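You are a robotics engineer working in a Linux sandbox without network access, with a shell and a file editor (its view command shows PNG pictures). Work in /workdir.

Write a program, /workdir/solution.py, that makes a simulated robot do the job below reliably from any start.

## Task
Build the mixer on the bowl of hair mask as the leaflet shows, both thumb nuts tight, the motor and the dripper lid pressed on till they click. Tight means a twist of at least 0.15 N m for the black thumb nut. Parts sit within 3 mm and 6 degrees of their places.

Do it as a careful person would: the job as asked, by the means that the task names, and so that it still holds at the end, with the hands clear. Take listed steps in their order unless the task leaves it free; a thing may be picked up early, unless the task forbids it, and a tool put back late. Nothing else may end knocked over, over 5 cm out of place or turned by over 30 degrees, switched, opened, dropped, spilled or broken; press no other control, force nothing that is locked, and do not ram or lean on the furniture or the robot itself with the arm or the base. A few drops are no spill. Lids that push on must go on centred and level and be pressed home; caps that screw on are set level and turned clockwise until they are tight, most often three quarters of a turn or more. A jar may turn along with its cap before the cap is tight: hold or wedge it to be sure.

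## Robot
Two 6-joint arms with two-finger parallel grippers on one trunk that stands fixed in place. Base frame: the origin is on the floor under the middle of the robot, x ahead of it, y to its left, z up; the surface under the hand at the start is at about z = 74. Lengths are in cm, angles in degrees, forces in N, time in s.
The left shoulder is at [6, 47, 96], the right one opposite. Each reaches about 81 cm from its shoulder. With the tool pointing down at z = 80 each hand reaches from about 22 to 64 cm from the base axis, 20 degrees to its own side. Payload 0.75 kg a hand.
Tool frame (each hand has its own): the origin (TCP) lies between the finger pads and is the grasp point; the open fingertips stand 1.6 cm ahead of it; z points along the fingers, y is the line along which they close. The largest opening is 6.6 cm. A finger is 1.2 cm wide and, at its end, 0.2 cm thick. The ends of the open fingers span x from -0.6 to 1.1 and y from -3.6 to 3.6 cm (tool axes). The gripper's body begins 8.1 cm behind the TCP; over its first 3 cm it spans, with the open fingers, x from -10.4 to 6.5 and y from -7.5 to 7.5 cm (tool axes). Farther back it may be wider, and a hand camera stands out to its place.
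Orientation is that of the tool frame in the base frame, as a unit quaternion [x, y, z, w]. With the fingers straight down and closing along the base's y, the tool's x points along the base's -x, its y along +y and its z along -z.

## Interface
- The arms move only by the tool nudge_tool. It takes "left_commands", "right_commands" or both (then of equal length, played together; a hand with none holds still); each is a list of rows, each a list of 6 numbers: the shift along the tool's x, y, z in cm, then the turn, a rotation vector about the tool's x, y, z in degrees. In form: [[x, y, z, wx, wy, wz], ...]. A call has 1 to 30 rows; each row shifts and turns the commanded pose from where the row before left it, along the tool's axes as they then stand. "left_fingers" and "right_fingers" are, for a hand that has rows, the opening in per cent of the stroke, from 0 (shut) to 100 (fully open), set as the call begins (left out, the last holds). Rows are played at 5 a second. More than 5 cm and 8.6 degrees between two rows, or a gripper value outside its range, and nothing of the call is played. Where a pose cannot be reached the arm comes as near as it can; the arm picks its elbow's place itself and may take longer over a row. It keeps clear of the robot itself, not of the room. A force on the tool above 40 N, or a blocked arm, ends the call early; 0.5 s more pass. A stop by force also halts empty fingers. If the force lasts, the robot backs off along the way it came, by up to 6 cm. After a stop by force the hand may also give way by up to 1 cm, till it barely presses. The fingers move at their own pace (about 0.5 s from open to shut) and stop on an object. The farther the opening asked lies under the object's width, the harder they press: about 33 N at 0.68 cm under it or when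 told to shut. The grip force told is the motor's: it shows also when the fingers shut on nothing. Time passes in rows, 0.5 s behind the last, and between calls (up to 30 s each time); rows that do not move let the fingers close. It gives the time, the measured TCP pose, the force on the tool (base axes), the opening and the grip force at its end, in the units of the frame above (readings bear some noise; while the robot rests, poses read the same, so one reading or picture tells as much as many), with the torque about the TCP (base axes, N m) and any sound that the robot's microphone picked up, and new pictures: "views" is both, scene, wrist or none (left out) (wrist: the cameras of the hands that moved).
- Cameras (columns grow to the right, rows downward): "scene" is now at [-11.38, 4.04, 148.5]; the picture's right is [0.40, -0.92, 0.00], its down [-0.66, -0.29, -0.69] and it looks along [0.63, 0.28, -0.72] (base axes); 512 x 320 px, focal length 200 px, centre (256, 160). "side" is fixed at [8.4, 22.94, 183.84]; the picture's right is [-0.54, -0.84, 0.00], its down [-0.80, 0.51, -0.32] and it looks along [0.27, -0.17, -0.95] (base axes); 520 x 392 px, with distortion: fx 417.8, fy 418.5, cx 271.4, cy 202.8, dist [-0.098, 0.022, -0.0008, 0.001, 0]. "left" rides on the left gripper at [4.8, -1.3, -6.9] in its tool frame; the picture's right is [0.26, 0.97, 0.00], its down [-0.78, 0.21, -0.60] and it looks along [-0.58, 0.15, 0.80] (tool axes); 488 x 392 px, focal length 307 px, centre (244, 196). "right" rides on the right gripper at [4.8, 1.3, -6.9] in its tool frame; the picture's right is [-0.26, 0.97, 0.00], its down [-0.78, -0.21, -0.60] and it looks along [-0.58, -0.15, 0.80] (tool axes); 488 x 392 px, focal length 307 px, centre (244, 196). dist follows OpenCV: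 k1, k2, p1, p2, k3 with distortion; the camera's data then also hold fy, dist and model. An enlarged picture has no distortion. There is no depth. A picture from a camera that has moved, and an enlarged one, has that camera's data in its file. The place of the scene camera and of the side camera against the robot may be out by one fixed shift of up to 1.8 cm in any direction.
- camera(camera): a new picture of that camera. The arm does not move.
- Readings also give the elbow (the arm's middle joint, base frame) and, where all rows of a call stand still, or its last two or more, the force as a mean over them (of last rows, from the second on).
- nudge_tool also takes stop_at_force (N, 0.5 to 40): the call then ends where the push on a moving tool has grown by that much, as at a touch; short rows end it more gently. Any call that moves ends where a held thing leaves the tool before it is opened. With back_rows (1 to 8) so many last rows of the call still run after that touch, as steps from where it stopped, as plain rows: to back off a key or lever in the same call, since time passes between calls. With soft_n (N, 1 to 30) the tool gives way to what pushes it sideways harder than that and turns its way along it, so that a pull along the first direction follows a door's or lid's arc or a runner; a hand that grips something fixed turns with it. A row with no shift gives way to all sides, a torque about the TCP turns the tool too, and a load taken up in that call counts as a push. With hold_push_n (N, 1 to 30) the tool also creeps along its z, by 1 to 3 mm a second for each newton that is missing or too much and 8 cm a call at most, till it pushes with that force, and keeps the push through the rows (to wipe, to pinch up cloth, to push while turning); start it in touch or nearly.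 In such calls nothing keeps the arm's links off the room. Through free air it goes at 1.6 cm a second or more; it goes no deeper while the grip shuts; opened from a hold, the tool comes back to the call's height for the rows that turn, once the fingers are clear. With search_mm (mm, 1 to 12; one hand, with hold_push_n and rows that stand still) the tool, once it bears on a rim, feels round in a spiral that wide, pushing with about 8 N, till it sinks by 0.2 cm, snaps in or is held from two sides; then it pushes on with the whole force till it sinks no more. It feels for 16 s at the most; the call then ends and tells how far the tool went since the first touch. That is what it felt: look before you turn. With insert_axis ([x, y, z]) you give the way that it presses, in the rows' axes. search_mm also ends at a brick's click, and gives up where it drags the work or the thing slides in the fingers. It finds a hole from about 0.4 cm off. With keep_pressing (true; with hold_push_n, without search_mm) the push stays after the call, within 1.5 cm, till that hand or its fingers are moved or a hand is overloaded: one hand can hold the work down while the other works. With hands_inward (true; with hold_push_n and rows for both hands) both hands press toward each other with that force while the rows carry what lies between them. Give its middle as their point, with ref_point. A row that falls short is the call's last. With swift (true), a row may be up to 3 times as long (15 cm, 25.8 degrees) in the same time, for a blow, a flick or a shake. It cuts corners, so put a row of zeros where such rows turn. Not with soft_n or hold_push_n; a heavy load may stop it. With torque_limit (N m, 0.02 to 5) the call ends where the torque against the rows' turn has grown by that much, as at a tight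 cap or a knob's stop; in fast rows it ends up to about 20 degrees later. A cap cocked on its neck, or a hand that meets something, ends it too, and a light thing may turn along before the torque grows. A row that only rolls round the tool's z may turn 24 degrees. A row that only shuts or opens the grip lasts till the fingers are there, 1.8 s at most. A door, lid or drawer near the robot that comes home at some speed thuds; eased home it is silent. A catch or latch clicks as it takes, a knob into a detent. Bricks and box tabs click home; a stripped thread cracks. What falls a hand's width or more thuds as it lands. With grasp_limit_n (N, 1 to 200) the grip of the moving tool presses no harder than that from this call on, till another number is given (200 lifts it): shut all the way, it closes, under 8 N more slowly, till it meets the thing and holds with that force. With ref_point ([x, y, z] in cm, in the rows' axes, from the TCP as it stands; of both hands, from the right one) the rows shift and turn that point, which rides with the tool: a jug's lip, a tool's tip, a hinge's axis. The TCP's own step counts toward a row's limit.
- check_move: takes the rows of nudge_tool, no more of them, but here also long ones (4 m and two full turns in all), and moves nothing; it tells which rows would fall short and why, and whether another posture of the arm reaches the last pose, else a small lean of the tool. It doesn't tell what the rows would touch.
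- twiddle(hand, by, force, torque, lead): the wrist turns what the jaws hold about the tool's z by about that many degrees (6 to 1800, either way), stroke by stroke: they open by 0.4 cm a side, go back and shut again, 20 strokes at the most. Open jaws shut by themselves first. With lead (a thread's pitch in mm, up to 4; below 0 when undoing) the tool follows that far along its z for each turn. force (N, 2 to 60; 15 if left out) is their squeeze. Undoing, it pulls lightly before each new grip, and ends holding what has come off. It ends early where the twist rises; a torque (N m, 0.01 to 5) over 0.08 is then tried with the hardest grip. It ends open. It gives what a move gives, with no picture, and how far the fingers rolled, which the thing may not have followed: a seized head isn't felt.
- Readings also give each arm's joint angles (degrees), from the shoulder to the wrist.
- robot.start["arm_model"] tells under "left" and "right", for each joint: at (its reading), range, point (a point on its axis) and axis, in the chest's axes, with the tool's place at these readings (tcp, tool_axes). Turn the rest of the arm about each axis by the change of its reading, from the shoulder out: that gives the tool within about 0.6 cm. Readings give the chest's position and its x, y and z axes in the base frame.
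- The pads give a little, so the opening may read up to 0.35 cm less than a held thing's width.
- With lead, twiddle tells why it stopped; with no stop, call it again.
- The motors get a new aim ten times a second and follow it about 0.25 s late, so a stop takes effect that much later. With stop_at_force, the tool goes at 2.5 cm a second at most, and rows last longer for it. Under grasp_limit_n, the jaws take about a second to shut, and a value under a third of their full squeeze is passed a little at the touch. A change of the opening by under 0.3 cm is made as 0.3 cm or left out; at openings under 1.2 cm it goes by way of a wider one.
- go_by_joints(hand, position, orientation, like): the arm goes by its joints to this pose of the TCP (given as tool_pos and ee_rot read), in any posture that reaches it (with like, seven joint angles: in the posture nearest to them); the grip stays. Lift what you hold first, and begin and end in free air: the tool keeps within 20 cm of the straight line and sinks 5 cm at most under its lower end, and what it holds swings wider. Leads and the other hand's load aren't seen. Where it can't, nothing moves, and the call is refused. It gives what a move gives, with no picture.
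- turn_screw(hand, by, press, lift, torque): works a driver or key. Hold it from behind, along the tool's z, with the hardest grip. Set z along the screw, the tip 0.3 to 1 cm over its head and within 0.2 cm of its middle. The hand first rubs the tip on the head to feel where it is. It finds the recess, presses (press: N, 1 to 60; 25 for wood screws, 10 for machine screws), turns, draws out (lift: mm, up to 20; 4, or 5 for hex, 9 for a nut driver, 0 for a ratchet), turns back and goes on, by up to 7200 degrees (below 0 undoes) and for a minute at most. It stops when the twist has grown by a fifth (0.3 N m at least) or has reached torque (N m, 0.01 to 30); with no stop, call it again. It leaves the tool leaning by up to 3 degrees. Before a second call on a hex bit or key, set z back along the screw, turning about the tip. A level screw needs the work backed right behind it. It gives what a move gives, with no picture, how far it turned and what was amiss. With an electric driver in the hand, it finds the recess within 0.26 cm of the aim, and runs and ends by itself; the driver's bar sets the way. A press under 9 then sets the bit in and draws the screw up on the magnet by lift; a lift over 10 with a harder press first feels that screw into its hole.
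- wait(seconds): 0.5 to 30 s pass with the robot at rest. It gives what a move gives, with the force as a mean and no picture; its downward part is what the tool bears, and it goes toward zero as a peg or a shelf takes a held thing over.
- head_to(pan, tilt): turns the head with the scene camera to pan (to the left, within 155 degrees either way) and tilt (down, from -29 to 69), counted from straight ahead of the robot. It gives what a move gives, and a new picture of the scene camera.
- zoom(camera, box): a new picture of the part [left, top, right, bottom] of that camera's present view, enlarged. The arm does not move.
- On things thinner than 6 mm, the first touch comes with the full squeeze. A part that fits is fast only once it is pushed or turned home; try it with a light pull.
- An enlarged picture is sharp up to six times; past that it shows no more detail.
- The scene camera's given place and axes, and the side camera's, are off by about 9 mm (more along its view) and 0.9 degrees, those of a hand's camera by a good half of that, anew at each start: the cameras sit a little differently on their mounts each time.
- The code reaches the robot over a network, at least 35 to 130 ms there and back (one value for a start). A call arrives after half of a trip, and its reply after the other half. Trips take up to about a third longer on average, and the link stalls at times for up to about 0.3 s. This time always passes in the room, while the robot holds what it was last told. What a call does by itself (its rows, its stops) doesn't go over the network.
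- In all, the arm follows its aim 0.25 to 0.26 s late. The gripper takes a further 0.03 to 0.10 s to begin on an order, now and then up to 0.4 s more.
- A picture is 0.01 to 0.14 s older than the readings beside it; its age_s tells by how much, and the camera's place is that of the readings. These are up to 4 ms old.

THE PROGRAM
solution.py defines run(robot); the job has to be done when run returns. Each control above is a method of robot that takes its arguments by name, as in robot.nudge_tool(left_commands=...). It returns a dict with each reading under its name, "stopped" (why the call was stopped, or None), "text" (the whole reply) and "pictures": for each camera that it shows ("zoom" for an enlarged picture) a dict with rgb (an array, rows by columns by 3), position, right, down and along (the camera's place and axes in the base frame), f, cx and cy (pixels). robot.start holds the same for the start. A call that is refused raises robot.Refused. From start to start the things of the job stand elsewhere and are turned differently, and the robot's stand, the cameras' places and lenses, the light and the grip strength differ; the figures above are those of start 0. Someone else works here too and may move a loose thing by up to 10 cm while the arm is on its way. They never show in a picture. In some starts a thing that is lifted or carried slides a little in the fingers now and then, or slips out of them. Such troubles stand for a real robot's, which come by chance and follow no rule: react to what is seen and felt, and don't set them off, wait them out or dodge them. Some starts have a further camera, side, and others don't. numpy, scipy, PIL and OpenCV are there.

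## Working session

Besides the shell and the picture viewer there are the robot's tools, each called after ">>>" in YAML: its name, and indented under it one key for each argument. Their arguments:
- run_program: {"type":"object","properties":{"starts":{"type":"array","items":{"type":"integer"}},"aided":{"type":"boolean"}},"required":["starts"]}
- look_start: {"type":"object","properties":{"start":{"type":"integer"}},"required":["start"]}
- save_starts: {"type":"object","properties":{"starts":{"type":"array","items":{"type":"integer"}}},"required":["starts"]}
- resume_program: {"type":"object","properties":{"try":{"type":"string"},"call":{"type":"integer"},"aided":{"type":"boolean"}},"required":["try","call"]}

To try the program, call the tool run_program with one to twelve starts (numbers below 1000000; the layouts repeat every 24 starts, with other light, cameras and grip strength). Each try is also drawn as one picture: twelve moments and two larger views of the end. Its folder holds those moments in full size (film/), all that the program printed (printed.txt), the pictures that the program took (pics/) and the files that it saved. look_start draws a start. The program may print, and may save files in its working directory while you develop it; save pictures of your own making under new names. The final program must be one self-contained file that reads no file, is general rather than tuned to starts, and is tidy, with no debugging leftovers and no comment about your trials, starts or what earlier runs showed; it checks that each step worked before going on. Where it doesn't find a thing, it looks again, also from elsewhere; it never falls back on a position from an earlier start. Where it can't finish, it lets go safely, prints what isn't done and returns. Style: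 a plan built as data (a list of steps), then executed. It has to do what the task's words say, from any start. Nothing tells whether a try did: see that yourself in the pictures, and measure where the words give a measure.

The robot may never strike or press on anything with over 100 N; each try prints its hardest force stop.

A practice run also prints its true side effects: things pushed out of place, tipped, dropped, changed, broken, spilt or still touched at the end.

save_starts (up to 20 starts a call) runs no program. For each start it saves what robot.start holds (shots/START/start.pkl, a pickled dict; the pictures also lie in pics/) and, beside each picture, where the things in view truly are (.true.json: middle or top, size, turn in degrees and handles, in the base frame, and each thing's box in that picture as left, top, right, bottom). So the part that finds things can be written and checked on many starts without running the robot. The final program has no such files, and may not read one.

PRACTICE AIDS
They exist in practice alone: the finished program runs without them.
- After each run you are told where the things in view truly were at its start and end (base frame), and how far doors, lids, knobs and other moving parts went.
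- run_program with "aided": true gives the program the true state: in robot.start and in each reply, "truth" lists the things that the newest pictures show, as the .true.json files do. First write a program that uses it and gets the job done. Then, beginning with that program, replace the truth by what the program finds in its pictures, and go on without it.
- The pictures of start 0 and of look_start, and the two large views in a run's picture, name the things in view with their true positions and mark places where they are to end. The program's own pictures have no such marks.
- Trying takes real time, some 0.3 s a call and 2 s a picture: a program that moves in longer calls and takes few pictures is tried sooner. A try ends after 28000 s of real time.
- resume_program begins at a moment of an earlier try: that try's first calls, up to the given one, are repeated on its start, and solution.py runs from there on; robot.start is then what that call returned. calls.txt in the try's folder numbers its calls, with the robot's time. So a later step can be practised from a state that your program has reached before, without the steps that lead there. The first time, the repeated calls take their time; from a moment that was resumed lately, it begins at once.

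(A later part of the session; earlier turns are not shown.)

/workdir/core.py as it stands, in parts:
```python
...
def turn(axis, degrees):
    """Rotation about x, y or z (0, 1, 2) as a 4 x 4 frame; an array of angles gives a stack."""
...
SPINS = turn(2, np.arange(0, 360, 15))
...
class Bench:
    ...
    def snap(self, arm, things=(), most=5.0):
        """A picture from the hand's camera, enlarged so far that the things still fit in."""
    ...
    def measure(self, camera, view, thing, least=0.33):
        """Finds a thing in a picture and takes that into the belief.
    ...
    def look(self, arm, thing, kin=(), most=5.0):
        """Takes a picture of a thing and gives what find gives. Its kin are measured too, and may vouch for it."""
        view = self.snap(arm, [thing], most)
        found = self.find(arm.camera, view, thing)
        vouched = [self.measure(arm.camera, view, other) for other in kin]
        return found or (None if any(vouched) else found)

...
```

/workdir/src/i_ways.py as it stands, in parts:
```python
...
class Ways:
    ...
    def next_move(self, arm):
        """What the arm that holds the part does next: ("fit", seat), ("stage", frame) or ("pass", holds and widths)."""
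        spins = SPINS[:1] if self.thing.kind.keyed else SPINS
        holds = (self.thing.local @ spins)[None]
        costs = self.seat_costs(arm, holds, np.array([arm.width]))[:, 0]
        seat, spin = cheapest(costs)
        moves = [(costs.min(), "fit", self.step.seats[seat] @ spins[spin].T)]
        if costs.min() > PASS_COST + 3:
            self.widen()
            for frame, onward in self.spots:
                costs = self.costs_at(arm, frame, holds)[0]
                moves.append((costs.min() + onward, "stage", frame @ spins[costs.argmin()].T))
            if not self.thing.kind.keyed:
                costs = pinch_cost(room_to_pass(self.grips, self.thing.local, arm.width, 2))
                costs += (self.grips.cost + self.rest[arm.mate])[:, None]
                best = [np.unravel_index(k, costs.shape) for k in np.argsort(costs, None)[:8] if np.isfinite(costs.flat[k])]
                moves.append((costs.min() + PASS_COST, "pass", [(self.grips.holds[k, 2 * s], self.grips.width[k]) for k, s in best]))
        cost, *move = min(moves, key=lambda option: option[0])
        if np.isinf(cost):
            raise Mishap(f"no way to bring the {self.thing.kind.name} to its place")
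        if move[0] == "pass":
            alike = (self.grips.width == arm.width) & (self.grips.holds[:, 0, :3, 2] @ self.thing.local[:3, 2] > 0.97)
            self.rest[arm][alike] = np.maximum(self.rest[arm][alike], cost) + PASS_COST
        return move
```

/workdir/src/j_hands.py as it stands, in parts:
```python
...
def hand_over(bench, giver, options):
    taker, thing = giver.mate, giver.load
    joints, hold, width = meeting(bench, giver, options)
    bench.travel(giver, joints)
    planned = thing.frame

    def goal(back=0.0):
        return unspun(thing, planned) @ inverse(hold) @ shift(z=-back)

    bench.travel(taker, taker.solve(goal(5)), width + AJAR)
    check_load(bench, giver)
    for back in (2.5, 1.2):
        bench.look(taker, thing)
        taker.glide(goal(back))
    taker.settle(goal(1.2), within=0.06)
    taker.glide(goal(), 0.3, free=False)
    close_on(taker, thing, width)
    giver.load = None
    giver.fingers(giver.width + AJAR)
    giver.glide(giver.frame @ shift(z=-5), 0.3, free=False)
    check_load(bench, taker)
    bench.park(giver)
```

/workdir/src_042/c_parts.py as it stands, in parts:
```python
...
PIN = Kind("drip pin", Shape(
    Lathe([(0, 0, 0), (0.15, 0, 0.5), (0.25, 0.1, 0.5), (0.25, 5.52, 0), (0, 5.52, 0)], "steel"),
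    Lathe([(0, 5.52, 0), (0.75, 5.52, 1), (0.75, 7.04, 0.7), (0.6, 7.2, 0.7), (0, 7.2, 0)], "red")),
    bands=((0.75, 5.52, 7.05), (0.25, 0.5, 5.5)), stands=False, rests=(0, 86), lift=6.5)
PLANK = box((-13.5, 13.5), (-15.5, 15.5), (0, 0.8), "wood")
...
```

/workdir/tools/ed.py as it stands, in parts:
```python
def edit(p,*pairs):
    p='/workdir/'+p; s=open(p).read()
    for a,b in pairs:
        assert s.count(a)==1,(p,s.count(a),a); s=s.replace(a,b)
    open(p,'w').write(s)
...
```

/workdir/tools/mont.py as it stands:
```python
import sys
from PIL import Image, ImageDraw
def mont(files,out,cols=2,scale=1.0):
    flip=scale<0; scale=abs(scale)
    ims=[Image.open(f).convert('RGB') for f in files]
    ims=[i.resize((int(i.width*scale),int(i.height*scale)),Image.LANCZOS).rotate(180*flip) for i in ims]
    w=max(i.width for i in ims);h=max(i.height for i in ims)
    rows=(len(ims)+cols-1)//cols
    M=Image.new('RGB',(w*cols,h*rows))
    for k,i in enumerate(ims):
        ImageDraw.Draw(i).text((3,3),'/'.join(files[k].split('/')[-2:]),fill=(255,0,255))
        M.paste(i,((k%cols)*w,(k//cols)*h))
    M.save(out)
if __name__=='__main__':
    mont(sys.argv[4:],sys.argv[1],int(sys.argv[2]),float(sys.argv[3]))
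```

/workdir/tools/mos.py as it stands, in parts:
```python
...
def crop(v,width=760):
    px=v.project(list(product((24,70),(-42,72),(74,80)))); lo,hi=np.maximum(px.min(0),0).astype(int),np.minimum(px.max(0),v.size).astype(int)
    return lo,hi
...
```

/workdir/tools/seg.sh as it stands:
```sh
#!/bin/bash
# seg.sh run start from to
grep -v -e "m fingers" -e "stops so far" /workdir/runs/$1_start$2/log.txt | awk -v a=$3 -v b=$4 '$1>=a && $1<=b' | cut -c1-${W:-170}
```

```bash
cd /workdir; for s in 40 35 36; do echo == $s; sed -n '/HOOK/,/PUT DOWN/p' runs/045_start$s/log.txt | grep -v -e " m " -e spot | cut -c1-150; done; echo == 56;  sed -n '/HOOK/,$p' runs/045_start56/log.txt | grep -v -e spot -e "travel" | cut -c1-160 | head -70
```

```text
== 40
  63 HOOK thumb nut [64.83 -7.05 75.02]
  63  travel right [  38.   44.   56.  -13.   68. -111.] short -0.0
  66  travel right [  52.   30.   91.  -59.   41. -122.] short -0.1
  68 IDENT drip pin [ 55.82 -12.4   78.63] tilt 0 true [ 0.32  0.1  -0.07] 0
  68 PICK right drip pin pitch -45 w 1.5 at [ 55.82 -12.4   78.63]
  68  travel right [19. 50. 62. 45. 67. 81.] short -0.1
  73   settle [-0.07  0.03 -0.04  0.04  0.11  0.07]
  75   moved cordless motor [49.2, -18.0, 77.0] 171.0 -> [49.2, -18.0, 77.0] 92.0
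  75   fingers right 0 -> 1.33 32.8
  77  travel right [ 29.  59.  44.  31.  43. 128.] short -0.2
  78 SLIDE [ -2.6  -14.77   0.  ]
  78 FIT right hook pitch -45
  79   settle [ 0.06 -0.08 -0.13 -0.22  0.02 -0.19]
  85   settle [-0.05  0.09  0.15  0.2   0.08  0.13]
  86   sink to 1.50 at 1.51 aside [0. 0.] off [-0.04  0.02  0.    0.19  0.07  0.1 ] F [-1.5, -2.0, 3.9] gap 1.33
  87   sink to 1.05 at 1.43 aside [0. 0.] off [ 0.13  0.09  0.    0.28 -0.29  0.04] F [-5.9, -3.0, 4.0] gap 1.33
  88   sink to 0.60 at 0.46 aside [0. 0.] off [-0.09  0.03  0.    0.17  0.07  0.03] F [-3.0, -2.4, 4.0] gap 1.33
  89   moved red drip pin [64.4, -7.2, 78.5] -129.0 -> [64.5, -7.1, 77.9] -129.0
  89   sink to 0.01 at -0.05 aside [0. 0.] off [ 0.01  0.04  0.    0.16 -0.    0.16] F [-18.5, -11.2, 4.3] gap 1.33
  90   moved red drip pin [64.5, -7.1, 77.9] -129.0 -> [62.7, -18.1, 77.9] -129.0
  91   moved red drip pin [62.7, -18.1, 77.9] -129.0 -> [62.0, -22.0, 77.9] -129.0
  92 PUT DOWN right
== 35
  64 HOOK thumb nut [65.51 -8.84 75.11]
  64  travel right [ 28.  33.  77. -16.  66. -84.] short -0.1
  67  travel right [  46.   37.   78.  -48.   73. -114.] short -0.1
  69 IDENT drip pin [ 55.07 -27.85  78.47] tilt 0 true [ 0.17 -0.35 -0.23] 0
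  69 PICK right drip pin pitch -45 w 1.5 at [ 55.07 -27.85  78.47]
  69  travel right [ 4. 58. 46. 39. 96. 65.] short -0.0
  75   settle [ 0.06  0.02  0.13 -0.07 -0.22  0.15]
  77   fingers right 0 -> 1.34 33.3
  79  travel right [ 26.  57.  48.  36.  42. 129.] short -0.0
  80 SLIDE [ -2.6  -14.77   0.  ]
  80 FIT right hook pitch -45
  81   settle [ 0.03 -0.03 -0.07  0.14  0.23 -0.05]
  87   settle [ 0.02 -0.06  0.02 -0.32  0.01 -0.07]
  88   sink to 1.38 at 1.12 aside [0. 0.] off [-0.13 -0.03 -0.   -0.09  0.36 -0.01] F [-4.0, -1.1, 3.2] gap 1.34
  89   sink to 0.67 at 0.47 aside [0. 0.] off [-0.1  -0.04 -0.   -0.13  0.21 -0.07] F [-3.4, -1.6, 4.6] gap 1.34
  90   moved red drip pin [65.1, -8.9, 78.6] -153.0 -> [65.3, -8.9, 78.2] -153.0
  90   sink to 0.02 at 0.07 aside [0. 0.] off [ 0.08 -0.01  0.   -0.04  0.14 -0.19] F [-17.4, -9.2, 4.6] gap 1.34
  91   moved red drip pin [65.3, -8.9, 78.2] -153.0 -> [63.3, -20.0, 78.0] -153.0
  92   moved red drip pin [63.3, -20.0, 78.0] -153.0 -> [62.7, -23.8, 78.1] -153.0
  93 PUT DOWN right
== 36
  63 HOOK thumb nut [63.47 -7.56 75.73]
  63  travel right [ 30.  51.  43. -19.  84. -86.] short -0.1
  66  travel right [  46.   55.   44.  -50.   85. -126.] short -0.1
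  68 IDENT drip pin [ 60.18 -22.97  78.71] tilt 0 true [0.28 0.03 0.01] 0
  68 PICK right drip pin pitch 45 w 1.5 at [ 60.18 -22.97  78.71]
  68  travel right [  9.  53.  56.  42.  76. -97.] short -0.1
  74   settle [ 0.17  0.02  0.23  0.06 -0.42  0.1 ]
  76   moved cordless motor [37.5, -20.8, 77.0] 110.0 -> [37.9, -19.6, 77.0] 72.0
  76   fingers right 0 -> 1.35 32.1
  77   moved cordless motor [37.9, -19.6, 77.0] 72.0 -> [38.0, -19.1, 77.0] 72.0
  78  travel right [ 31.  53.  54.  23.  35. -34.] short -0.0
  79 SLIDE [-0. -6.  0.]
  79 FIT right hook pitch 45
  80   settle [ 0.05 -0.09 -0.06 -0.19 -0.01  0.05]
  86   settle [-0.11 -0.   -0.19 -0.13  0.18  0.14]
  87   sink to 1.18 at 1.16 aside [0. 0.] off [-0.1   0.01  0.    0.09 -0.01  0.22] F [0.9, -0.1, 4.5] gap 1.35
  88   sink to 0.71 at 0.86 aside [0. 0.] off [ 0.17  0.03 -0.    0.01 -0.26  0.01] F [-9.7, -6.2, 3.3] gap 1.35
  89   sink to 0.26 at 0.34 aside [0. 0.] off [ 0.04  0.02 -0.    0.15  0.09 -0.16] F [1.7, 0.1, 4.5] gap 1.35
  90   sink to -0.19 at -0.17 aside [0. 0.] off [ 0.04 -0.02 -0.    0.06 -0.05 -0.28] F [1.7, 0.7, 3.2] gap 1.35
  91   moved red drip pin [63.2, -7.8, 78.8] -135.0 -> [63.4, -13.9, 78.8] -135.0
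  92 PUT DOWN right
== 56
  64 HOOK thumb nut [ 68.98 -10.59  75.  ]
  69   m r drip pin score 0.66 seen 76 step [-0.03 -0.    0.04  0.26 -0.6   0.07] chi 0 true [ 0.1  -0.2  -0.27] tilt 0.7/0
  69   m r drip pin score 0.69 seen 72 step [ -0.23   0.08   0.1    0.41   0.69 -11.46] chi 13 true [-0.11 -0.21  0.01] tilt 0.6/0
  69   m r drip pin score 0.66 seen 76 step [-1.36  0.36  0.19 18.87 -0.93 12.99] chi 27 true [ 0.26 -0.27 -0.49] tilt 0.7/0
  69   m r drip pin score 0.69 seen 71 step [-0.4   0.14  0.34  0.29  0.77 -2.54] chi 50 true [ 0.55  0.66 -0.02] tilt 0.5/0
  69   m FAIL r drip pin score 0.11 seen 66 step [ 0.24  0.72 -1.28  1.29  6.49  5.69] chi 6 true [ 0.55  0.47 -3.24] tilt 87.3/0
  69   m FAIL r drip pin score 0.07 seen 72 step [-0.02 -0.86  0.64  2.51 -5.91  3.19] chi 7 true [ 0.88 -1.03 -3.02] tilt 92.2/0
  69   m FAIL r drip pin score 0.03 seen 138 step [ 0.2  -0.6   0.2   2.73 -6.51 -3.68] chi 2 true [ 0.88 -1.03 -3.02] tilt 92.2/0
  69   m r drip pin score 0.66 seen 76 step [-0.03 -0.    0.04  0.26 -0.6   0.07] chi 0 true [ 0.1  -0.2  -0.27] tilt 0.7/0
  69   m r drip pin score 0.69 seen 72 step [ -0.23   0.08   0.1    0.41   0.69 -11.46] chi 13 true [-0.11 -0.21  0.01] tilt 0.6/0
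  69 IDENT drip pin [ 60.39 -12.71  78.71] tilt 0 true [-0.11 -0.21  0.01] 0
  69 PICK right drip pin pitch -45 w 1.5 at [ 60.39 -12.71  78.71]
  72   m r drip pin score 0.73 seen 68 step [ 0.02 -0.   -0.09 -0.63 -0.25  6.16] chi 7 true [-0.12 -0.23 -0.  ] tilt 0.4/0
  76   settle [-0.03 -0.03 -0.08 -0.24  0.08 -0.06]
  78   fingers right 0 -> 1.33 33.7
  80   m r drip pin score 0.72 seen 58 step [ 0.04 -0.03  0.   -0.03  0.02 -0.03] chi 0 true [-0.12 -0.27  0.02] tilt 0.4/0
  80 PASS right [-150, -150, -150, -150, -150, -150, -150, -150]
  84   m r drip pin score 0.58 seen 59 step [ 0.02  0.02  0.   -0.02  0.19 -0.45] chi 1 true [-0.02 -0.08  0.09] tilt 105.0/105
  85   m l drip pin score 0.49 seen 129 step [ 0.08 -0.19 -0.06  0.14 -0.16  0.66] chi 4 true [ 0.02 -0.2   0.08] tilt 105.0/105
  87   m l drip pin score 0.49 seen 137 step [ 0.01 -0.   -0.05 -0.22 -0.44  0.46] chi 2 true [ 0.03 -0.23  0.01] tilt 104.6/105
  89   settle [ 0.03 -0.03  0.03  0.19  0.07 -0.14]
  91   fingers left 0 -> 0.31 33.0
  92   fingers right 2.2 -> 2.23 0.0
  94   m l drip pin score 0.34 seen 115 step [-0.07  0.12 -0.09 -0.71 -0.03 -2.08] chi 8 true [ 0.08 -0.13 -0.03] tilt 103.7/106
  94   m l drip pin score 0.34 seen 115 step [-0.07  0.13 -0.08 -0.76 -0.14 -1.95] chi 2 true [ 0.07 -0.11 -0.03] tilt 103.6/106
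  94   m l drip pin score 0.34 seen 115 step [-0.07  0.14 -0.07 -0.72 -0.03 -2.08] chi 0 true [ 0.08 -0.1  -0.02] tilt 103.7/106
  94   m FAIL l drip pin score 0.34 seen 115 step [-0.08  0.13 -0.08 -0.76 -0.16 -1.94] chi 0 true [ 0.15 -0.24  0.05] tilt 104.2/106
  95 PASS left [45, 45, 45, 45, 45, 45, 45, 45]
 100   m l drip pin score 0.36 seen 123 step [-0.06  0.04  0.03 -0.47 -0.52  0.86] chi 5 true [-0.04 -0.12 -0.06] tilt 133.6/132
 100   m l drip pin score 0.49 seen 127 step [-0.12  0.1   0.06 -1.34 -0.99  1.35] chi 2 true [-0.12 -0.05 -0.03] tilt 132.8/132
 101   m r drip pin score 0.60 seen 83 step [-0.05  0.03  0.03 -0.36  0.73 -0.33] chi 1 true [-0.15 -0.04 -0.  ] tilt 132.3/132
 103   m r drip pin score 0.53 seen 82 step [-0.06 -0.04 -0.01  0.11  0.42 -0.41] chi 2 true [-0.15 -0.01  0.06] tilt 132.3/132
 106   settle [-0.01 -0.    0.02  0.08 -0.05 -0.15]
 108   fingers right 0 -> 1.34 32.5
 109   fingers left 1.2 -> 1.19 0.0
 111   m r drip pin score 0.48 seen 119 step [ 0.04  0.06  0.03 -0.36  0.96 -0.81] chi 1 true [-0.14 -0.06  0.04] tilt 131.9/132
 112 PASS right [-135, -135, -135, -135, -135, -135, -135, -135]
 115   m r drip pin score 0.50 seen 121 step [-0.04  0.   -0.24 -2.22  0.14  0.56] chi 7 true [-0.   -0.11 -0.17] tilt 84.1/86
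 116   m l drip pin score 0.51 seen 94 step [-0.09 -0.47 -0.42 -3.32 -0.65  0.05] chi 48 true [-0.09 -0.36 -0.44] tilt 80.8/86
 116   m FAIL l drip pin score 0.60 seen 105 step [ -0.17  -1.93  -2.54 -15.02  -0.65   0.38] chi 81 true [-0.   -0.11 -0.27] tilt 84.1/86
 116   m l drip pin score 0.64 seen 107 step [-0.17 -2.43 -2.77 -5.77  0.06  0.12] chi 12 true [-0.17 -2.5  -3.02] tilt 78.3/86
 116   m l drip pin score 0.64 seen 107 step [-0.17 -2.47 -2.81 -5.52  0.1   0.11] chi 3 true [-0.17 -2.56 -3.08] tilt 78.5/86
 118   m l drip pin score 0.43 seen 108 step [-0.08 -0.18 -0.01 -1.29  1.3  -0.08] chi 16 true [-0.1  -0.48 -0.31] tilt 79.6/86
 118   m l drip pin score 0.44 seen 108 step [-0.08 -0.23 -0.06 -1.54  0.4   0.08] chi 1 true [-0.13 -0.56 -0.38] tilt 79.3/86
 122   settle [-0.   -0.05 -0.03  0.04 -0.23  0.36]
 124   fingers left 0 -> 0.1 33.3
 125   fingers right 2.2 -> 2.23 0.0
 127    ! nudge_tool  ['heard: thud']
 127   fingers left 6.6 -> 6.54 0.1
 127 MISHAP hook test: the drip pin is not where it was thought to be
 142 FOLLOW BOWL False [56.76 18.04 78.46] 7
 142 STEP hook test
 147   m r thumb nut score 0.53 seen 200 step [ 0.41 -0.03 -0.82 -0.48 -0.19 -0.08] chi 3 true [-0.43 -0.32 -0.23] tilt 0.5/180
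 147   m r thumb nut score 0.57 seen 201 step [ 0.31  0.06 -0.64  0.39  0.4   8.89] chi 10 true [-0.15 -0.35 -0.71] tilt 0.2/180
 147   m r thumb nut score 0.57 seen 305 step [ 0.03 -0.   -0.06 -0.63 -0.41 -0.01] chi 0 true [-0.15 -0.34 -0.02] tilt 179.3/180
 147   m r thumb nut score 0.64 seen 309 step [ 0.03  0.09 -0.09  0.5   0.39 -0.1 ] chi 6 true [-0.15 -0.34  0.03] tilt 179.8/180
 147   m r thumb nut score 0.37 seen 179 step [-0.42  0.04  0.81 -0.01 -0.04 -0.  ] chi 2 true [-0.74 -0.29  0.59] tilt 23.9/180
 147   m FAIL r thumb nut score 0.25 seen 216 step [ 0.68  0.12 -1.69  0.8  -0.29 -1.41] chi 31 true [-0.74 -0.29  0.59] tilt 23.9/180
 147   m FAIL r thumb nut score 0.20 seen 293 step [ 0.56 -0.16 -1.05 -3.21  3.6  -7.88] chi 5 true [-0.64 -0.37  0.18] tilt 96.0/180
 147   m FAIL r thumb nut score 0.21 seen 284 step [ 0.18 -0.35  0.06 -0.85  1.09 -2.7 ] chi 1 true [-0.64 -0.37  0.18] tilt 96.0/180
 147   m FAIL r thumb nut score 0.23 seen 244 step [  0.37  -0.47  -1.33   1.01   3.32 -19.75] chi 15 true [ 0.03 -0.    0.13] tilt 93.0/180
 147   m r thumb nut score 0.30 seen 248 step [ 0.06  0.43 -1.66 -9.95  8.44 21.55] chi 21 true [-0.02  0.06 -0.62] tilt 80.1/180
 147   m r thumb nut score 0.57 seen 304 step [  0.24   0.88  -0.3  -15.41  -3.35  -0.98] chi 12 true [-0.17 -0.34  0.07] tilt 179.3/180
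 147   m r thumb nut score 0.63 seen 309 step [ 0.06  0.1  -0.19  0.42  0.52  1.28] chi 4 true [-0.15 -0.43  0.09] tilt 179.7/180
 147   m FAIL r thumb nut score 0.22 seen 264 step [-0.35  0.37  0.32 10.01  5.69  5.95] chi 3 true [-0.03 -1.08  0.08] tilt 89.8/180
 147   m FAIL r thumb nut score 0.17 seen 285 step [-0.16  0.18  0.33 -5.51 -3.14 -3.44] chi 2 true [-0.03 -1.08  0.08] tilt 89.8/180
 147   m r thumb nut score 0.57 seen 305 step [ 0.03 -0.   -0.06 -0.63 -0.41 -0.01] chi 0 true [-0.15 -0.34 -0.02] tilt 179.3/180
 147   m r thumb nut score 0.64 seen 309 step [ 0.03  0.09 -0.09  0.5   0.39 -0.1 ] chi 6 true [-0.15 -0.34  0.03] tilt 179.8/180
 147 IDENT thumb nut [ 68.95 -10.64  75.03] tilt 179 true [-0.15 -0.34  0.03] 180
 147 HOOK thumb nut [ 68.95 -10.64  75.03]
```

```bash
cd /workdir; sed -n '/147 HOOK/,$p' runs/045_start56/log.txt | grep -v -e spot -e " m " | cut -c1-140 | head -40; ls runs/045_start56/m | grep -e ^011 -e ^012; python3 tools/mont.py v/a.png 4 0.9 runs/045_start56/m/011[1568]_*.jpg
```

```text
 147 HOOK thumb nut [ 68.95 -10.64  75.03]
 147  travel right [ -5. -15. 100.   0.  85.  90.] short -0.4
 148  travel left [57. 40. 62.  2. 78. 87.] short -0.2
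 151  travel left [39. 43. 62. 32. 81. 92.] short -0.0
 153 IDENT drip pin [35.9   4.21 75.59] tilt 90 true [-0.2   0.01  0.09] 90
 153 PICK right drip pin pitch -60 w 1.5 at [35.9   4.21 75.59]
 153  travel left [-20. -15. 100.   0.  85.  90.] short -0.2
 154  travel right [ 66.  35.  99. -32.  15.  66.] short -0.2
 159   settle [ 0.02 -0.07 -0.04 -0.09 -0.02  0.07]
 161   fingers right 0 -> 1.34 33.5
 163  travel right [25. 56. 59. 69. 21. 97.] short -0.0
 165 SLIDE [ -0. -15.   0.]
 165 FIT right hook pitch -60
 166   settle [ 0.02 -0.01 -0.06 -0.03  0.01 -0.14]
 171   settle [ 0.03  0.   -0.09 -0.08  0.21 -0.04]
 172   sink to 1.26 at 1.12 aside [0. 0.] off [ 0.09  0.01 -0.   -0.05 -0.32  0.08] F [-0.5, 0.4, 4.9] gap 1.34
 173   sink to 0.67 at 0.12 aside [0. 0.] off [-0.27 -0.06  0.   -0.24  0.73  0.1 ] F [-10.3, -3.7, 5.6] gap 1.34
 174   moved red drip pin [68.8, -10.4, 78.2] -162.0 -> [69.0, -21.6, 78.1] -162.0
 175   moved red drip pin [69.0, -21.6, 78.1] -162.0 -> [69.0, -25.6, 78.2] -162.0
 176 PUT DOWN right
 176  travel right [ 66.  45.  75. -31.  64.  99.] short 0.0
 179   moved red drip pin [38.7, -6.3, 78.3] -106.0 -> [39.0, -6.4, 75.4] -106.0
 180   moved red drip pin [39.0, -6.4, 75.4] -106.0 -> [39.1, -6.3, 75.3] -92.0
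 180   fingers right 2.5 -> 2.52 0.1
 181  travel right [19. 49. 46.  5. 70. 46.] short -0.1
 184  travel right [  5.  35.  83.  49.  35. 118.] short -0.1
 186 IDENT thumb nut [ 68.68 -25.84  75.  ] tilt 179 true [-0.22 -0.24 -0.  ] 180
 186 PICK right thumb nut pitch -150 w 2.18 at [ 68.68 -25.84  75.  ]
 186  travel right [ 17.  52.  65.  11.  33. -24.] short -0.3
 191   settle [-0.01 -0.   -0.05  0.02  0.03  0.05]
 193   fingers right 0 -> 2.06 32.4
 195 PUT DOWN right
 195  travel right [ 62.  43.  80. -36.  38.  69.] short 0.3
 198   fingers right 3.2 -> 3.25 0.1
 199 SEARCH drip pin
 199  travel right [56. 35. 72. -2. 72. 53.] short -0.2
 201  travel right [55. 35. 71. -2. 72. 53.] short -0.4
 204  travel right [37. 44. 60. 28. 81. 89.] short -0.0
 206 IDENT drip pin [38.99 -6.39 75.4 ] tilt 84 true [-0.11 -0.09  0.1 ] 84
 206 CHECKPOINT hook test call 206 real 505 cpu 111 robot 461.4
0111_drippin.jpg
0115_drippin.jpg
0116_drippin.jpg
0118_drippin.jpg
```

View /workdir/v/a.png

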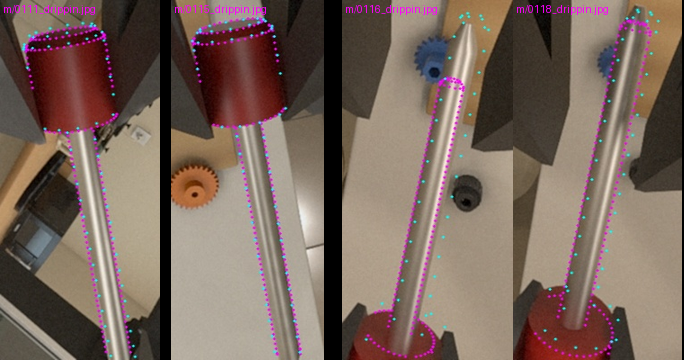

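```bash
cd /workdir; ls runs/045_start56/pics | grep -e ^11[0-9] -e ^08[4-9] -e ^10[0-4]; python3 tools/mont.py v/a.png 3 1.0 runs/045_start56/pics/116_*.png runs/045_start56/pics/085_*.png runs/045_start56/pics/115_*.png
```

```text
084_zoom.json
084_zoom.png
086_zoom.json
086_zoom.png
104_zoom.json
104_zoom.png
115_zoom.json
115_zoom.pngTraceback (most recent call last):
  File "/workdir/tools/mont.py", line 15, in <module>
    mont(sys.argv[4:],sys.argv[1],int(sys.argv[2]),float(sys.argv[3]))
    ~~~~^^^^^^^^^^^^^^^^^^^^^^^^^^^^^^^^^^^^^^^^^^^^^^^^^^^^^^^^^^^^^^
  File "/workdir/tools/mont.py", line 5, in mont
    ims=[Image.open(f).convert('RGB') for f in files]
         ~~~~~~~~~~^^^
    fp = builtins.open(filename, "rb")
FileNotFoundError: [Errno 2] No such file or directory: 'runs/045_start56/pics/116_*.png'
```

View /workdir/v/a.png

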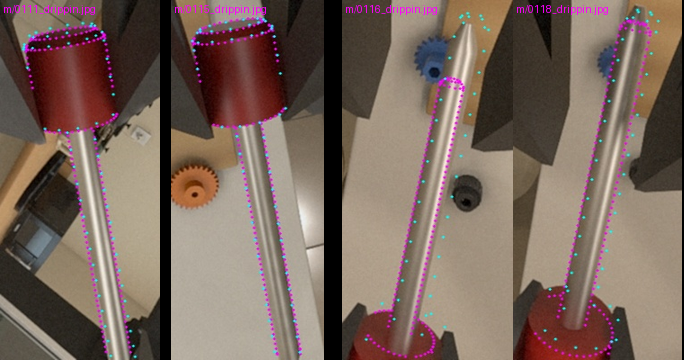

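```bash
cd /workdir; ls runs/045_start56/pics | grep png | tr '\n' ' '; python3 tools/mont.py v/a.png 4 0.8 runs/045_start56/pics/{084,086,104,115}_zoom.png
```

```text
000_left.png 000_right.png 000_scene.png 000_side.png 001_scene.png 007_scene.png 008_zoom.png 009_zoom.png 010_zoom.png 011_zoom.png 012_zoom.png 013_zoom.png 014_zoom.png 015_zoom.png 016_zoom.png 017_zoom.png 018_zoom.png 019_zoom.png 022_zoom.png 026_zoom.png 029_zoom.png 032_zoom.png 036_zoom.png 039_zoom.png 043_zoom.png 047_zoom.png 051_zoom.png 055_zoom.png 057_zoom.png 060_zoom.png 063_zoom.png 067_zoom.png 069_zoom.png 073_zoom.png 077_zoom.png 078_zoom.png 080_zoom.png 083_zoom.png 084_zoom.png 086_zoom.png 090_zoom.png 099_zoom.png 104_zoom.png 105_zoom.png 107_zoom.png 115_zoom.png 122_zoom.png 123_zoom.png 125_zoom.png 134_zoom.png 139_zoom.png 140_zoom.png 142_zoom.png 156_scene.png 157_zoom.png 158_zoom.png 159_zoom.png 160_zoom.png 161_zoom.png 162_zoom.png 163_zoom.png 164_zoom.png 165_zoom.png 166_zoom.png 167_zoom.png 168_zoom.png 170_zoom.png 171_zoom.png 174_zoom.png 177_zoom.png 178_zoom.png 180_zoom.png 184_zoom.png 191_zoom.png 196_zoom.png 197_zoom.png 213_zoom.png 214_zoom.png 217_zoom.png 220_zoom.png 226_zoom.png 233_zoom.png 235_zoom.png 236_zoom.png 238_zoom.png 
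```

View /workdir/v/a.png

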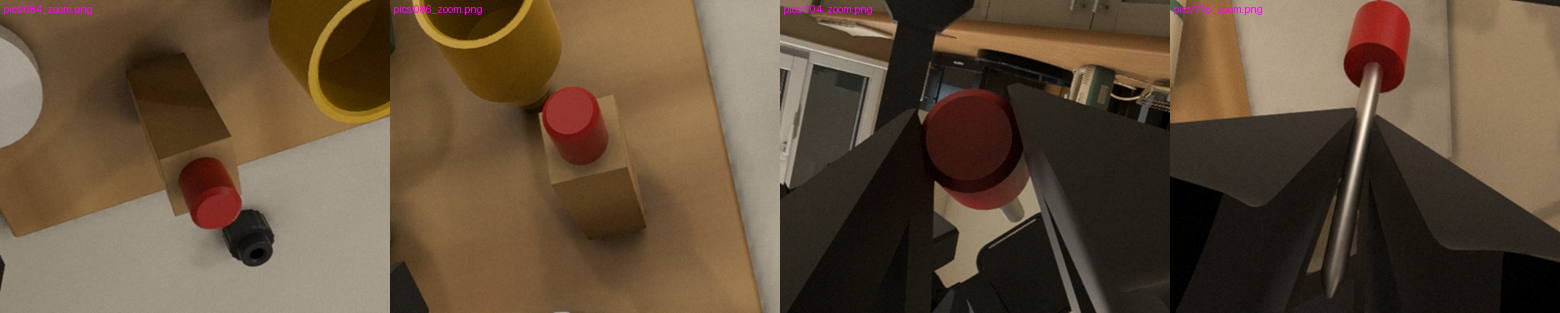

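```bash
cd /workdir; python3 tools/mont.py v/a.png 4 0.8 runs/045_start56/pics/{140,178,180,236}_zoom.png
```

```text
(no output)
```

View /workdir/v/a.png

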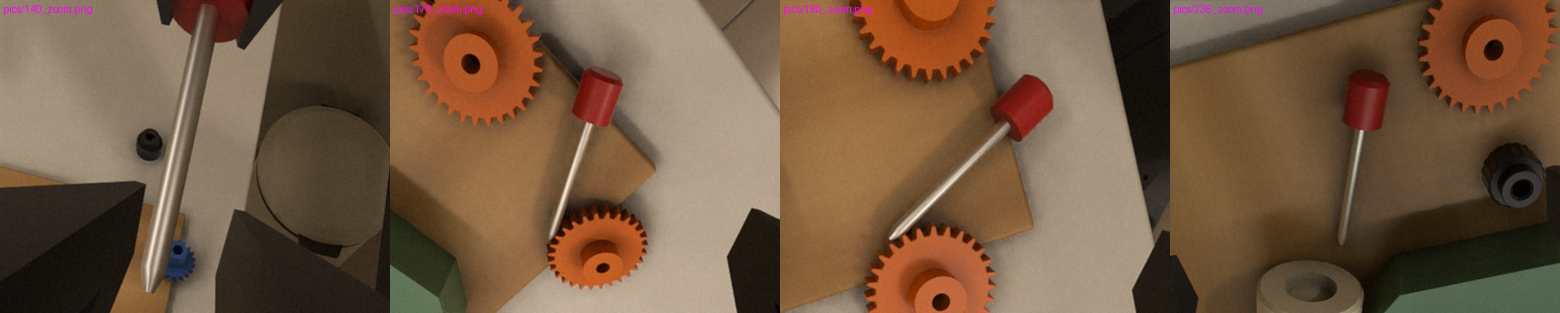

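```bash
cd /workdir; python3 - <<'E'
from PIL import Image
a=Image.open('runs/045_start56/pics/180_zoom.png').rotate(46,resample=Image.BICUBIC,center=(240,200)).crop((170,20,310,380)).resize((420,1080),Image.BICUBIC).rotate(90,expand=True)
a.save('v/a.png')
E
```

```text
(no output)
```

View /workdir/v/a.png

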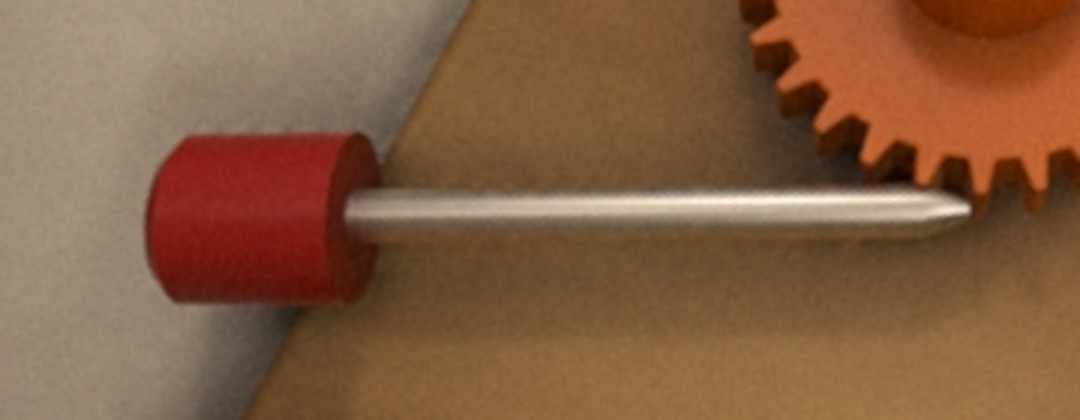

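```bash
cd /workdir; python3 - <<'E'
import sys; sys.path.insert(0,'tools')
from ed import *
edit('src/c_parts.py',('(0.15, 0, 0.5), (0.25, 0.1, 0.5), (0.25, 5.52, 0)','(0.08, 0, 0.5), (0.25, 0.55, 0), (0.25, 5.52, 0)'),('(0.25, 0.5, 5.5)','(0.25, 1.2, 5.5)'))
edit('src/j_hands.py',('        bench.look(taker, thing)\n','        bench.measure(taker.camera, bench.snap(taker, [thing]), thing)\n'))
edit('src/i_ways.py',('spins = SPINS[:1] if self.thing.kind.keyed else SPINS\n','spins = turn(2, np.arange(0, 360, 360 if self.thing.kind.keyed else 5))\n'))
E
python3 tools/build.py; export W=150; tools/seg.sh 042 49 318 322 | grep -v -e " m " | head; tools/seg.sh 042 49 322 360 | grep -e spot -e IDENT -e MISHAP -e SEARCH -e moved| head -8; echo; tools/seg.sh 042 54 1040 1050 | grep -v -e " m " | head -20;  tools/seg.sh 042 54 1050 1090 | grep -e spot -e IDENT -e MISHAP -e SEARCH -e moved | head -8; grep -h -B3 -e "stopped on its way" runs/041_*/log.txt | cut -c1-200; grep -c -e "thud" runs/04[12]_*/log.txt | grep -v :0
```

```text
 318   fingers left 0 -> 1.63 33.0
 320  travel left [30. 31. 80. 22. 89. 45.] short -0.0
 321    ! nudge_tool stopped in row 7 (left hand): the held thing left the tool; the commanded pose is now the measured one ['heard: thud']
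 321 MISHAP orange gear 2: the left arm was stopped on its way
 322   fingers left 0 -> 0.0 25.5
 338   spot cover [42.1  -2.18 77.2 ] tilt 0 true [0.   0.02 0.  ] 0 [0.75 0.75 0.23]
 338   spot motor [ 49.09 -17.36  77.04] tilt 89 true [ 0.09 -0.06  0.04] 90 [0.73 0.73 0.35]
 338   spot dripper [56.03  3.59 77.91] tilt 0 true [ 0.23 -0.01  0.01] 0 [0.71 0.71 0.41]
 338   spot blue gear [ 33.31 -21.62  76.02] tilt 31 true [-0.09 -0.02  0.12] 31 [0.41 0.4  0.28]
 338   spot dripper lid [58.21 -8.11 75.56] tilt 0 true [ 0.21 -0.11  0.06] 0 [0.69 0.69 0.57]
 338   spot thumb nut [ 52.52 -10.51  75.8 ] tilt 0 true [ 0.12 -0.11  0.  ] 0 [0.68 0.68 0.41]
 338   spot orange gear [33.94 -8.15 75.6 ] tilt 0 true [0.04 0.05 0.  ] 0 [0.51 0.51 0.24]
 343   spot orange gear [34.02 -8.07 75.6 ] tilt 0 true [0.12 0.13 0.  ] 0 [0.38 0.38 0.35]

1040 IDENT motor [45.61 -7.79 77.03] tilt 89 true [-0.09  0.01  0.03] 90
1040 PICK right motor pitch -120 w 4.4 at [45.61 -7.79 77.03]
1040  travel right [ 56.  50.  66. -31.  68. -78.] short -0.2
1044   settle [ 0.07  0.01  0.07  0.04 -0.07 -0.12]
1046   fingers right 0 -> 4.27 33.3
1048 PASS right [0, 0, 15, 15, -15, -15, 0, 0]
1048  travel right [ 31.  25.  66.  67.  90. 122.] short -0.0
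1049    ! nudge_tool stopped in row 1 (right hand): the held thing left the tool; the commanded pose is now the measured one []
1049 MISHAP motor: the right arm was stopped on its way
1050   fingers right 0 -> 0.0 23.3
1066   spot dripper [61.67 -0.28 75.81] tilt 69 true [-0.13  0.12  0.11] 68 [0.59 0.59 0.36]
1066   spot dripper lid [ 39.06 -20.9   75.24] tilt 21 true [0.06 0.1  0.04] 21 [0.61 0.6  0.6 ]
1066   spot motor [45.65 -7.93 77.03] tilt 90 true [-0.05  0.07  0.03] 90 [0.6  0.32 0.3 ]
1071   spot motor [45.64 -7.95 77.02] tilt 89 true [-0.06  0.05  0.02] 90 [0.66 0.66 0.28]
1074 IDENT motor [45.62 -7.95 77.02] tilt 89 true [-0.08  0.05  0.02] 90
1081   moved cordless motor [45.7, -7.8, 77.0] -119.0 -> [45.6, -8.1, 78.7] -119.0
 963    ! go_by_joints  ['stops so far: 1, the hardest at 40 N']
 963  travel right [ -5. -15. 100.   0.  85.  41.] short 0.4
 964    ! nudge_tool stopped in row 7 (right hand): the force on the tool passed its limit at 40 N (the readings are from after the stop) (hand on the other arm); the commanded pose is now the measure
 964 MISHAP drip pin: the right arm was stopped on its way
--
 398   sink to -0.08 at 0.15 aside [0. 0.] off [ 0.08  0.2   0.    1.04 -0.27 -0.03] F [9.7, 12.3, 6.5] gap 1.64
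 399   sink to -0.23 at 0.16 aside [0. 0.] off [-0.    0.16  0.    0.69 -0.11  0.15] F [0.0, -0.2, 4.0] gap 1.64
 400    ! nudge_tool stopped in row 4 (right hand): the force on the tool passed its limit at 40 N (the readings are from after the stop); the commanded pose is now the measured one ['stops so far: 1,
 400 MISHAP orange gear 2: the orange gear was stopped on its way down
runs/041_start29/log.txt:1
runs/041_start33/log.txt:1
runs/041_start34/log.txt:1
runs/042_start42/log.txt:1
runs/042_start49/log.txt:2
```

```bash
cd /workdir; export W=175; for p in "41 670 677" "42 466 473" "51 566 573" "57 543 550"; do set -- $p; echo "== $1"; tools/seg.sh 042 $1 $2 $3 | grep -v -e travel | awk '!(/ m /) || c++%3==0' | tail -7; done
```

```text
== 41
 673   m r thumb nut score 0.35 seen 307 step [-0.16  0.44  0.88  0.18  0.11 -0.  ] chi 4 true [0.78 0.62 0.23] tilt 179.8/0
 673   m FAIL r thumb nut score 0.16 seen 254 step [  0.73   0.69   0.8    7.47 -15.1    9.87] chi 12 true [-0.01  0.35  0.12] tilt 92.4/0
 673   m r thumb nut score 0.70 seen 206 step [-0.01 -0.04  0.03  0.61  0.16 -7.57] chi 3 true [0.66 0.97 0.14] tilt 0.1/0
 673 IDENT thumb nut [ 61.46 -24.23  75.14] tilt 0 true [0.66 0.97 0.14] 0
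 673 PICK right thumb nut pitch 15 w 2.18 at [ 61.46 -24.23  75.14]
 676   m FAIL r thumb nut score 0.13 seen 268 step [ 1.99  0.53 -0.05 -0.05 -0.04  0.35] chi 4 true [-5.94 -0.93  0.14] tilt 0.1/0
 676 MISHAP thumb nut 2: the thumb nut is not where it was thought to be
== 42
 467 STEP thumb nut 1
 469   m l cover score 0.62 seen 313 step [-0.01  0.01 -0.04  0.19 -0.02 -0.1 ] chi 1 true [ 0.08  0.29 -0.06] tilt 1.2/1
 472   spot dripper [57.73  1.16 77.91] tilt 0 true [0.03 0.36 0.01] 0 [0.68 0.68 0.42]
 472   spot thumb nut MISSING []
 472   spot thumb nut [ 58.84 -10.17  75.81] tilt 1 true [0.04 0.33 0.01] 0 [0.64 0.64 0.41]
 472   spot thumb nut MISSING [0. 0. 0.]
 472 MISHAP thumb nut 1: the thumb nut is not where it was thought to be
== 51
 569   m r thumb nut score 0.31 seen 318 step [-0.09 -0.24  0.65  0.01 -0.08 -0.16] chi 7 true [-0.    0.38  0.83] tilt 179.3/0
 569   m FAIL r thumb nut score 0.23 seen 280 step [  0.19  -0.11  -0.1  -11.61  -4.1    2.86] chi 3 true [-0.23  0.88  0.08] tilt 69.6/0
 569   m r thumb nut score 0.70 seen 234 step [ 0.02 -0.04  0.09 -0.01 -0.23 -4.3 ] chi 1 true [-0.01  0.37  0.04] tilt 0.4/0
 569 IDENT thumb nut [36.09 -0.23 75.04] tilt 0 true [-0.01  0.37  0.04] 0
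 569 PICK left thumb nut pitch 0 w 2.18 at [36.09 -0.23 75.04]
 572   m FAIL l thumb nut score 0.01 seen 209 step [-0.03  0.04 -0.15 -0.05 -0.03 -0.71] chi 1 true [-5.41  5.37  0.04] tilt 0.4/0
 572 MISHAP thumb nut 1: the thumb nut is not where it was thought to be
== 57
 547   m FAIL r thumb nut score 0.22 seen 200 step [ 0.46  0.54 -0.81 16.14 -7.86  1.57] chi 10 true [-0.26 -0.21  0.09] tilt 84.2/180
 547   m r thumb nut score 0.45 seen 230 step [ 0.22 -0.49 -0.74  0.18 -1.03 -1.  ] chi 5 true [-0.03  0.32 -0.29] tilt 1.0/180
 547   m r thumb nut score 0.69 seen 314 step [-0.02  0.02 -0.02  0.18  0.28 -1.03] chi 1 true [0.23 0.37 0.04] tilt 179.5/180
 547 IDENT thumb nut [ 63.83 -13.83  75.04] tilt 179 true [0.23 0.37 0.04] 180
 547 PICK right thumb nut pitch -150 w 2.18 at [ 63.83 -13.83  75.04]
 549   m FAIL r thumb nut score 0.01 seen 335 step [-0.   -0.12  0.04 -0.05 -0.03 -0.14] chi 0 true [-7.67  2.07  0.04] tilt 179.5/180
 549 MISHAP thumb nut 1: the thumb nut is not where it was thought to be
```

```bash
cd /workdir; export W=165; tools/seg.sh 042 61 362 379 | grep -v -e "travel" -e spot | grep -v "m . blue.*true.*XX" | tail -12; echo; tools/seg.sh 042 43 792 802 | tail -6; echo; tools/seg.sh 042 51 836 848 | tail -9; echo; tools/seg.sh 042 42 700 735 | grep -v " m " | cut -c1-110 | tail -22
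```

```text
 369   m FAIL r blue gear score 0.35 seen 279 step [ 0.01  0.11  0.16  0.02  0.19 -1.31] chi 0 true [ 0.5  -0.14 -0.12] tilt 20.6/21
 371   settle [-0.05 -0.05 -0.17 -0.06  0.27  0.2 ]
 373   fingers right 0 -> 1.49 33.5
 374   moved blue gear [49.6, -26.1, 75.8] 60.0 -> [49.5, -26.4, 78.2] 60.0
 375   m r blue gear score 0.37 seen 209 step [ 0.04  0.04  0.04 -0.02 -0.94  1.68] chi 2 true [0.54 0.01 0.06] tilt 20.2/20
 375   m r blue gear score 0.37 seen 209 step [ 0.04  0.04  0.04 -0.02 -0.94  1.69] chi 1 true [0.54 0.02 0.06] tilt 20.2/20
 375   m r blue gear score 0.78 seen 22 step [1.55 0.12 0.75 5.65 4.44 5.18] chi 17 true [2.06 0.1  0.76] tilt 26.5/20
 375 PASS right [30, -60, 75, 60, -75, -90, 90, 60]
 378 MISHAP blue gear: the blue gear can't be made out in the hand
 379   fingers right 0 -> 1.49 33.2
 379 STEP blue gear
 379 PASS right [30, -60, 75, 60, -75, -90, 90, 60]

 792  travel right [54.  6. 83.  4. 51. -8.] short -0.2
 793  travel left [37. 34. 51. 66. 85.  7.] short 0.1
 795   m r motor score 0.58 seen 179 step [ 0.    0.    0.    0.62 -0.39 -0.  ] chi 1 true [-0.18  0.19  0.09] tilt 65.2/65
 796   m l motor score 0.63 seen 183 step [ 0.02  0.04  0.02  0.1  -0.16  0.29] chi 1 true [-0.17  0.2   0.11] tilt 65.1/65
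 798   m l motor score 0.63 seen 194 step [ 0.01 -0.08 -0.06  1.02 -0.74  0.12] chi 3 true [-0.15  0.3   0.17] tilt 64.4/65
 801 MISHAP motor: the left hand is held up

 838    tighten at -26 T 0.06 F 1 ('l lid', [45.9, 15.1, 85.4], 132.0, 6)
 839    tighten at -23 T 0.06 F 7 ('l lid', [45.9, 15.1, 85.4], 132.0, 6)
 840   moved mixer bowl [45.7, 15.7, 78.7] 130.0 -> [45.5, 15.4, 78.6] 132.0
 840    tighten at -20 T 0.09 F 6 ('l lid', [46.0, 15.0, 85.5], 133.0, 6)
 841    tighten at -17 T 0.05 F 9 ('l lid', [45.9, 14.8, 85.4], 134.0, 6)
 842   moved mixer bowl [45.5, 15.4, 78.6] 132.0 -> [45.2, 15.2, 78.4] 136.0
 842   roll 173 at 156 T 0.06 F 0 ('l lid', [45.3, 15.1, 84.7], 143.0, 0) ('b nut', [49.5, 11.4, 87.6], 63.0, 0) ('b nut', [40.7, 18.0, 87.6], 16.0, 0)
 847 MISHAP thumb nut 2 tight: the left hand is held up
 848 STEP thumb nut 2 tight

 709   roll 312 at -116 T -0.32 F 2 ('l lid', [50.0, 20.4, 84.7], 49.0, 0) ('b nut', [53.3, 24.9, 87.6], 60.0,
 710    tighten at -115 T 0.06 F 4 ('l lid', [50.1, 20.3, 84.7], 49.0, 0)
 711    tighten at -112 T 0.03 F 7 ('l lid', [50.1, 20.3, 84.7], 48.0, 0)
 712    tighten at -110 T 0.13 F 6 ('l lid', [50.1, 20.3, 84.7], 49.0, 0)
 713    tighten at -107 T 0.08 F 10 ('l lid', [50.2, 20.3, 84.7], 49.0, 0)
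 714    tighten at -104 T 0.20 F 9 ('l lid', [50.2, 20.3, 84.7], 49.0, 0)
 715    tighten at -101 T 0.22 F 4 ('l lid', [50.2, 20.3, 84.7], 49.0, 0)
 716    ! nudge_tool stopped in row 4 (left hand): the held thing left the tool; the commanded pose is now the
 716    tighten at -97 T -0.02 F 3 ('l lid', [50.2, 20.2, 84.7], 52.0, 0)
 717    tighten at -94 T 0.02 F 4 ('l lid', [50.2, 20.2, 84.7], 52.0, 0)
 718    tighten at -91 T 0.01 F 5 ('l lid', [50.2, 20.2, 84.7], 53.0, 0)
 720   roll 247 at 156 T 0.07 F 2 ('l lid', [50.1, 20.0, 84.7], 68.0, 0) ('b nut', [51.8, 25.3, 87.6], 79.0, 0
 722   moved mixer bowl [50.0, 20.2, 78.4] 59.0 -> [48.4, 20.9, 78.4] 43.0
 724   settle [ 0.19 -0.16  0.44 -0.5  -0.74 -0.15]
 725   fingers left 0 -> 0.0 25.6
 726   fingers left 3.6 -> 3.6 0.1
 730  travel left [ 35.  18.  86.   7.  61. 126.] short -0.5
 732  travel left [ 21.  20.  88.  36.  63. 130.] short -0.5
 734 SEAT thumb nut [0.1  0.22 1.06]
 734 MISHAP thumb nut 2 tight: the thumb nut does not get tight
 734 STEP thumb nut 2 tight
 734  travel left [ 36.  28.  75.   4.  77. 156.] short -0.5
```

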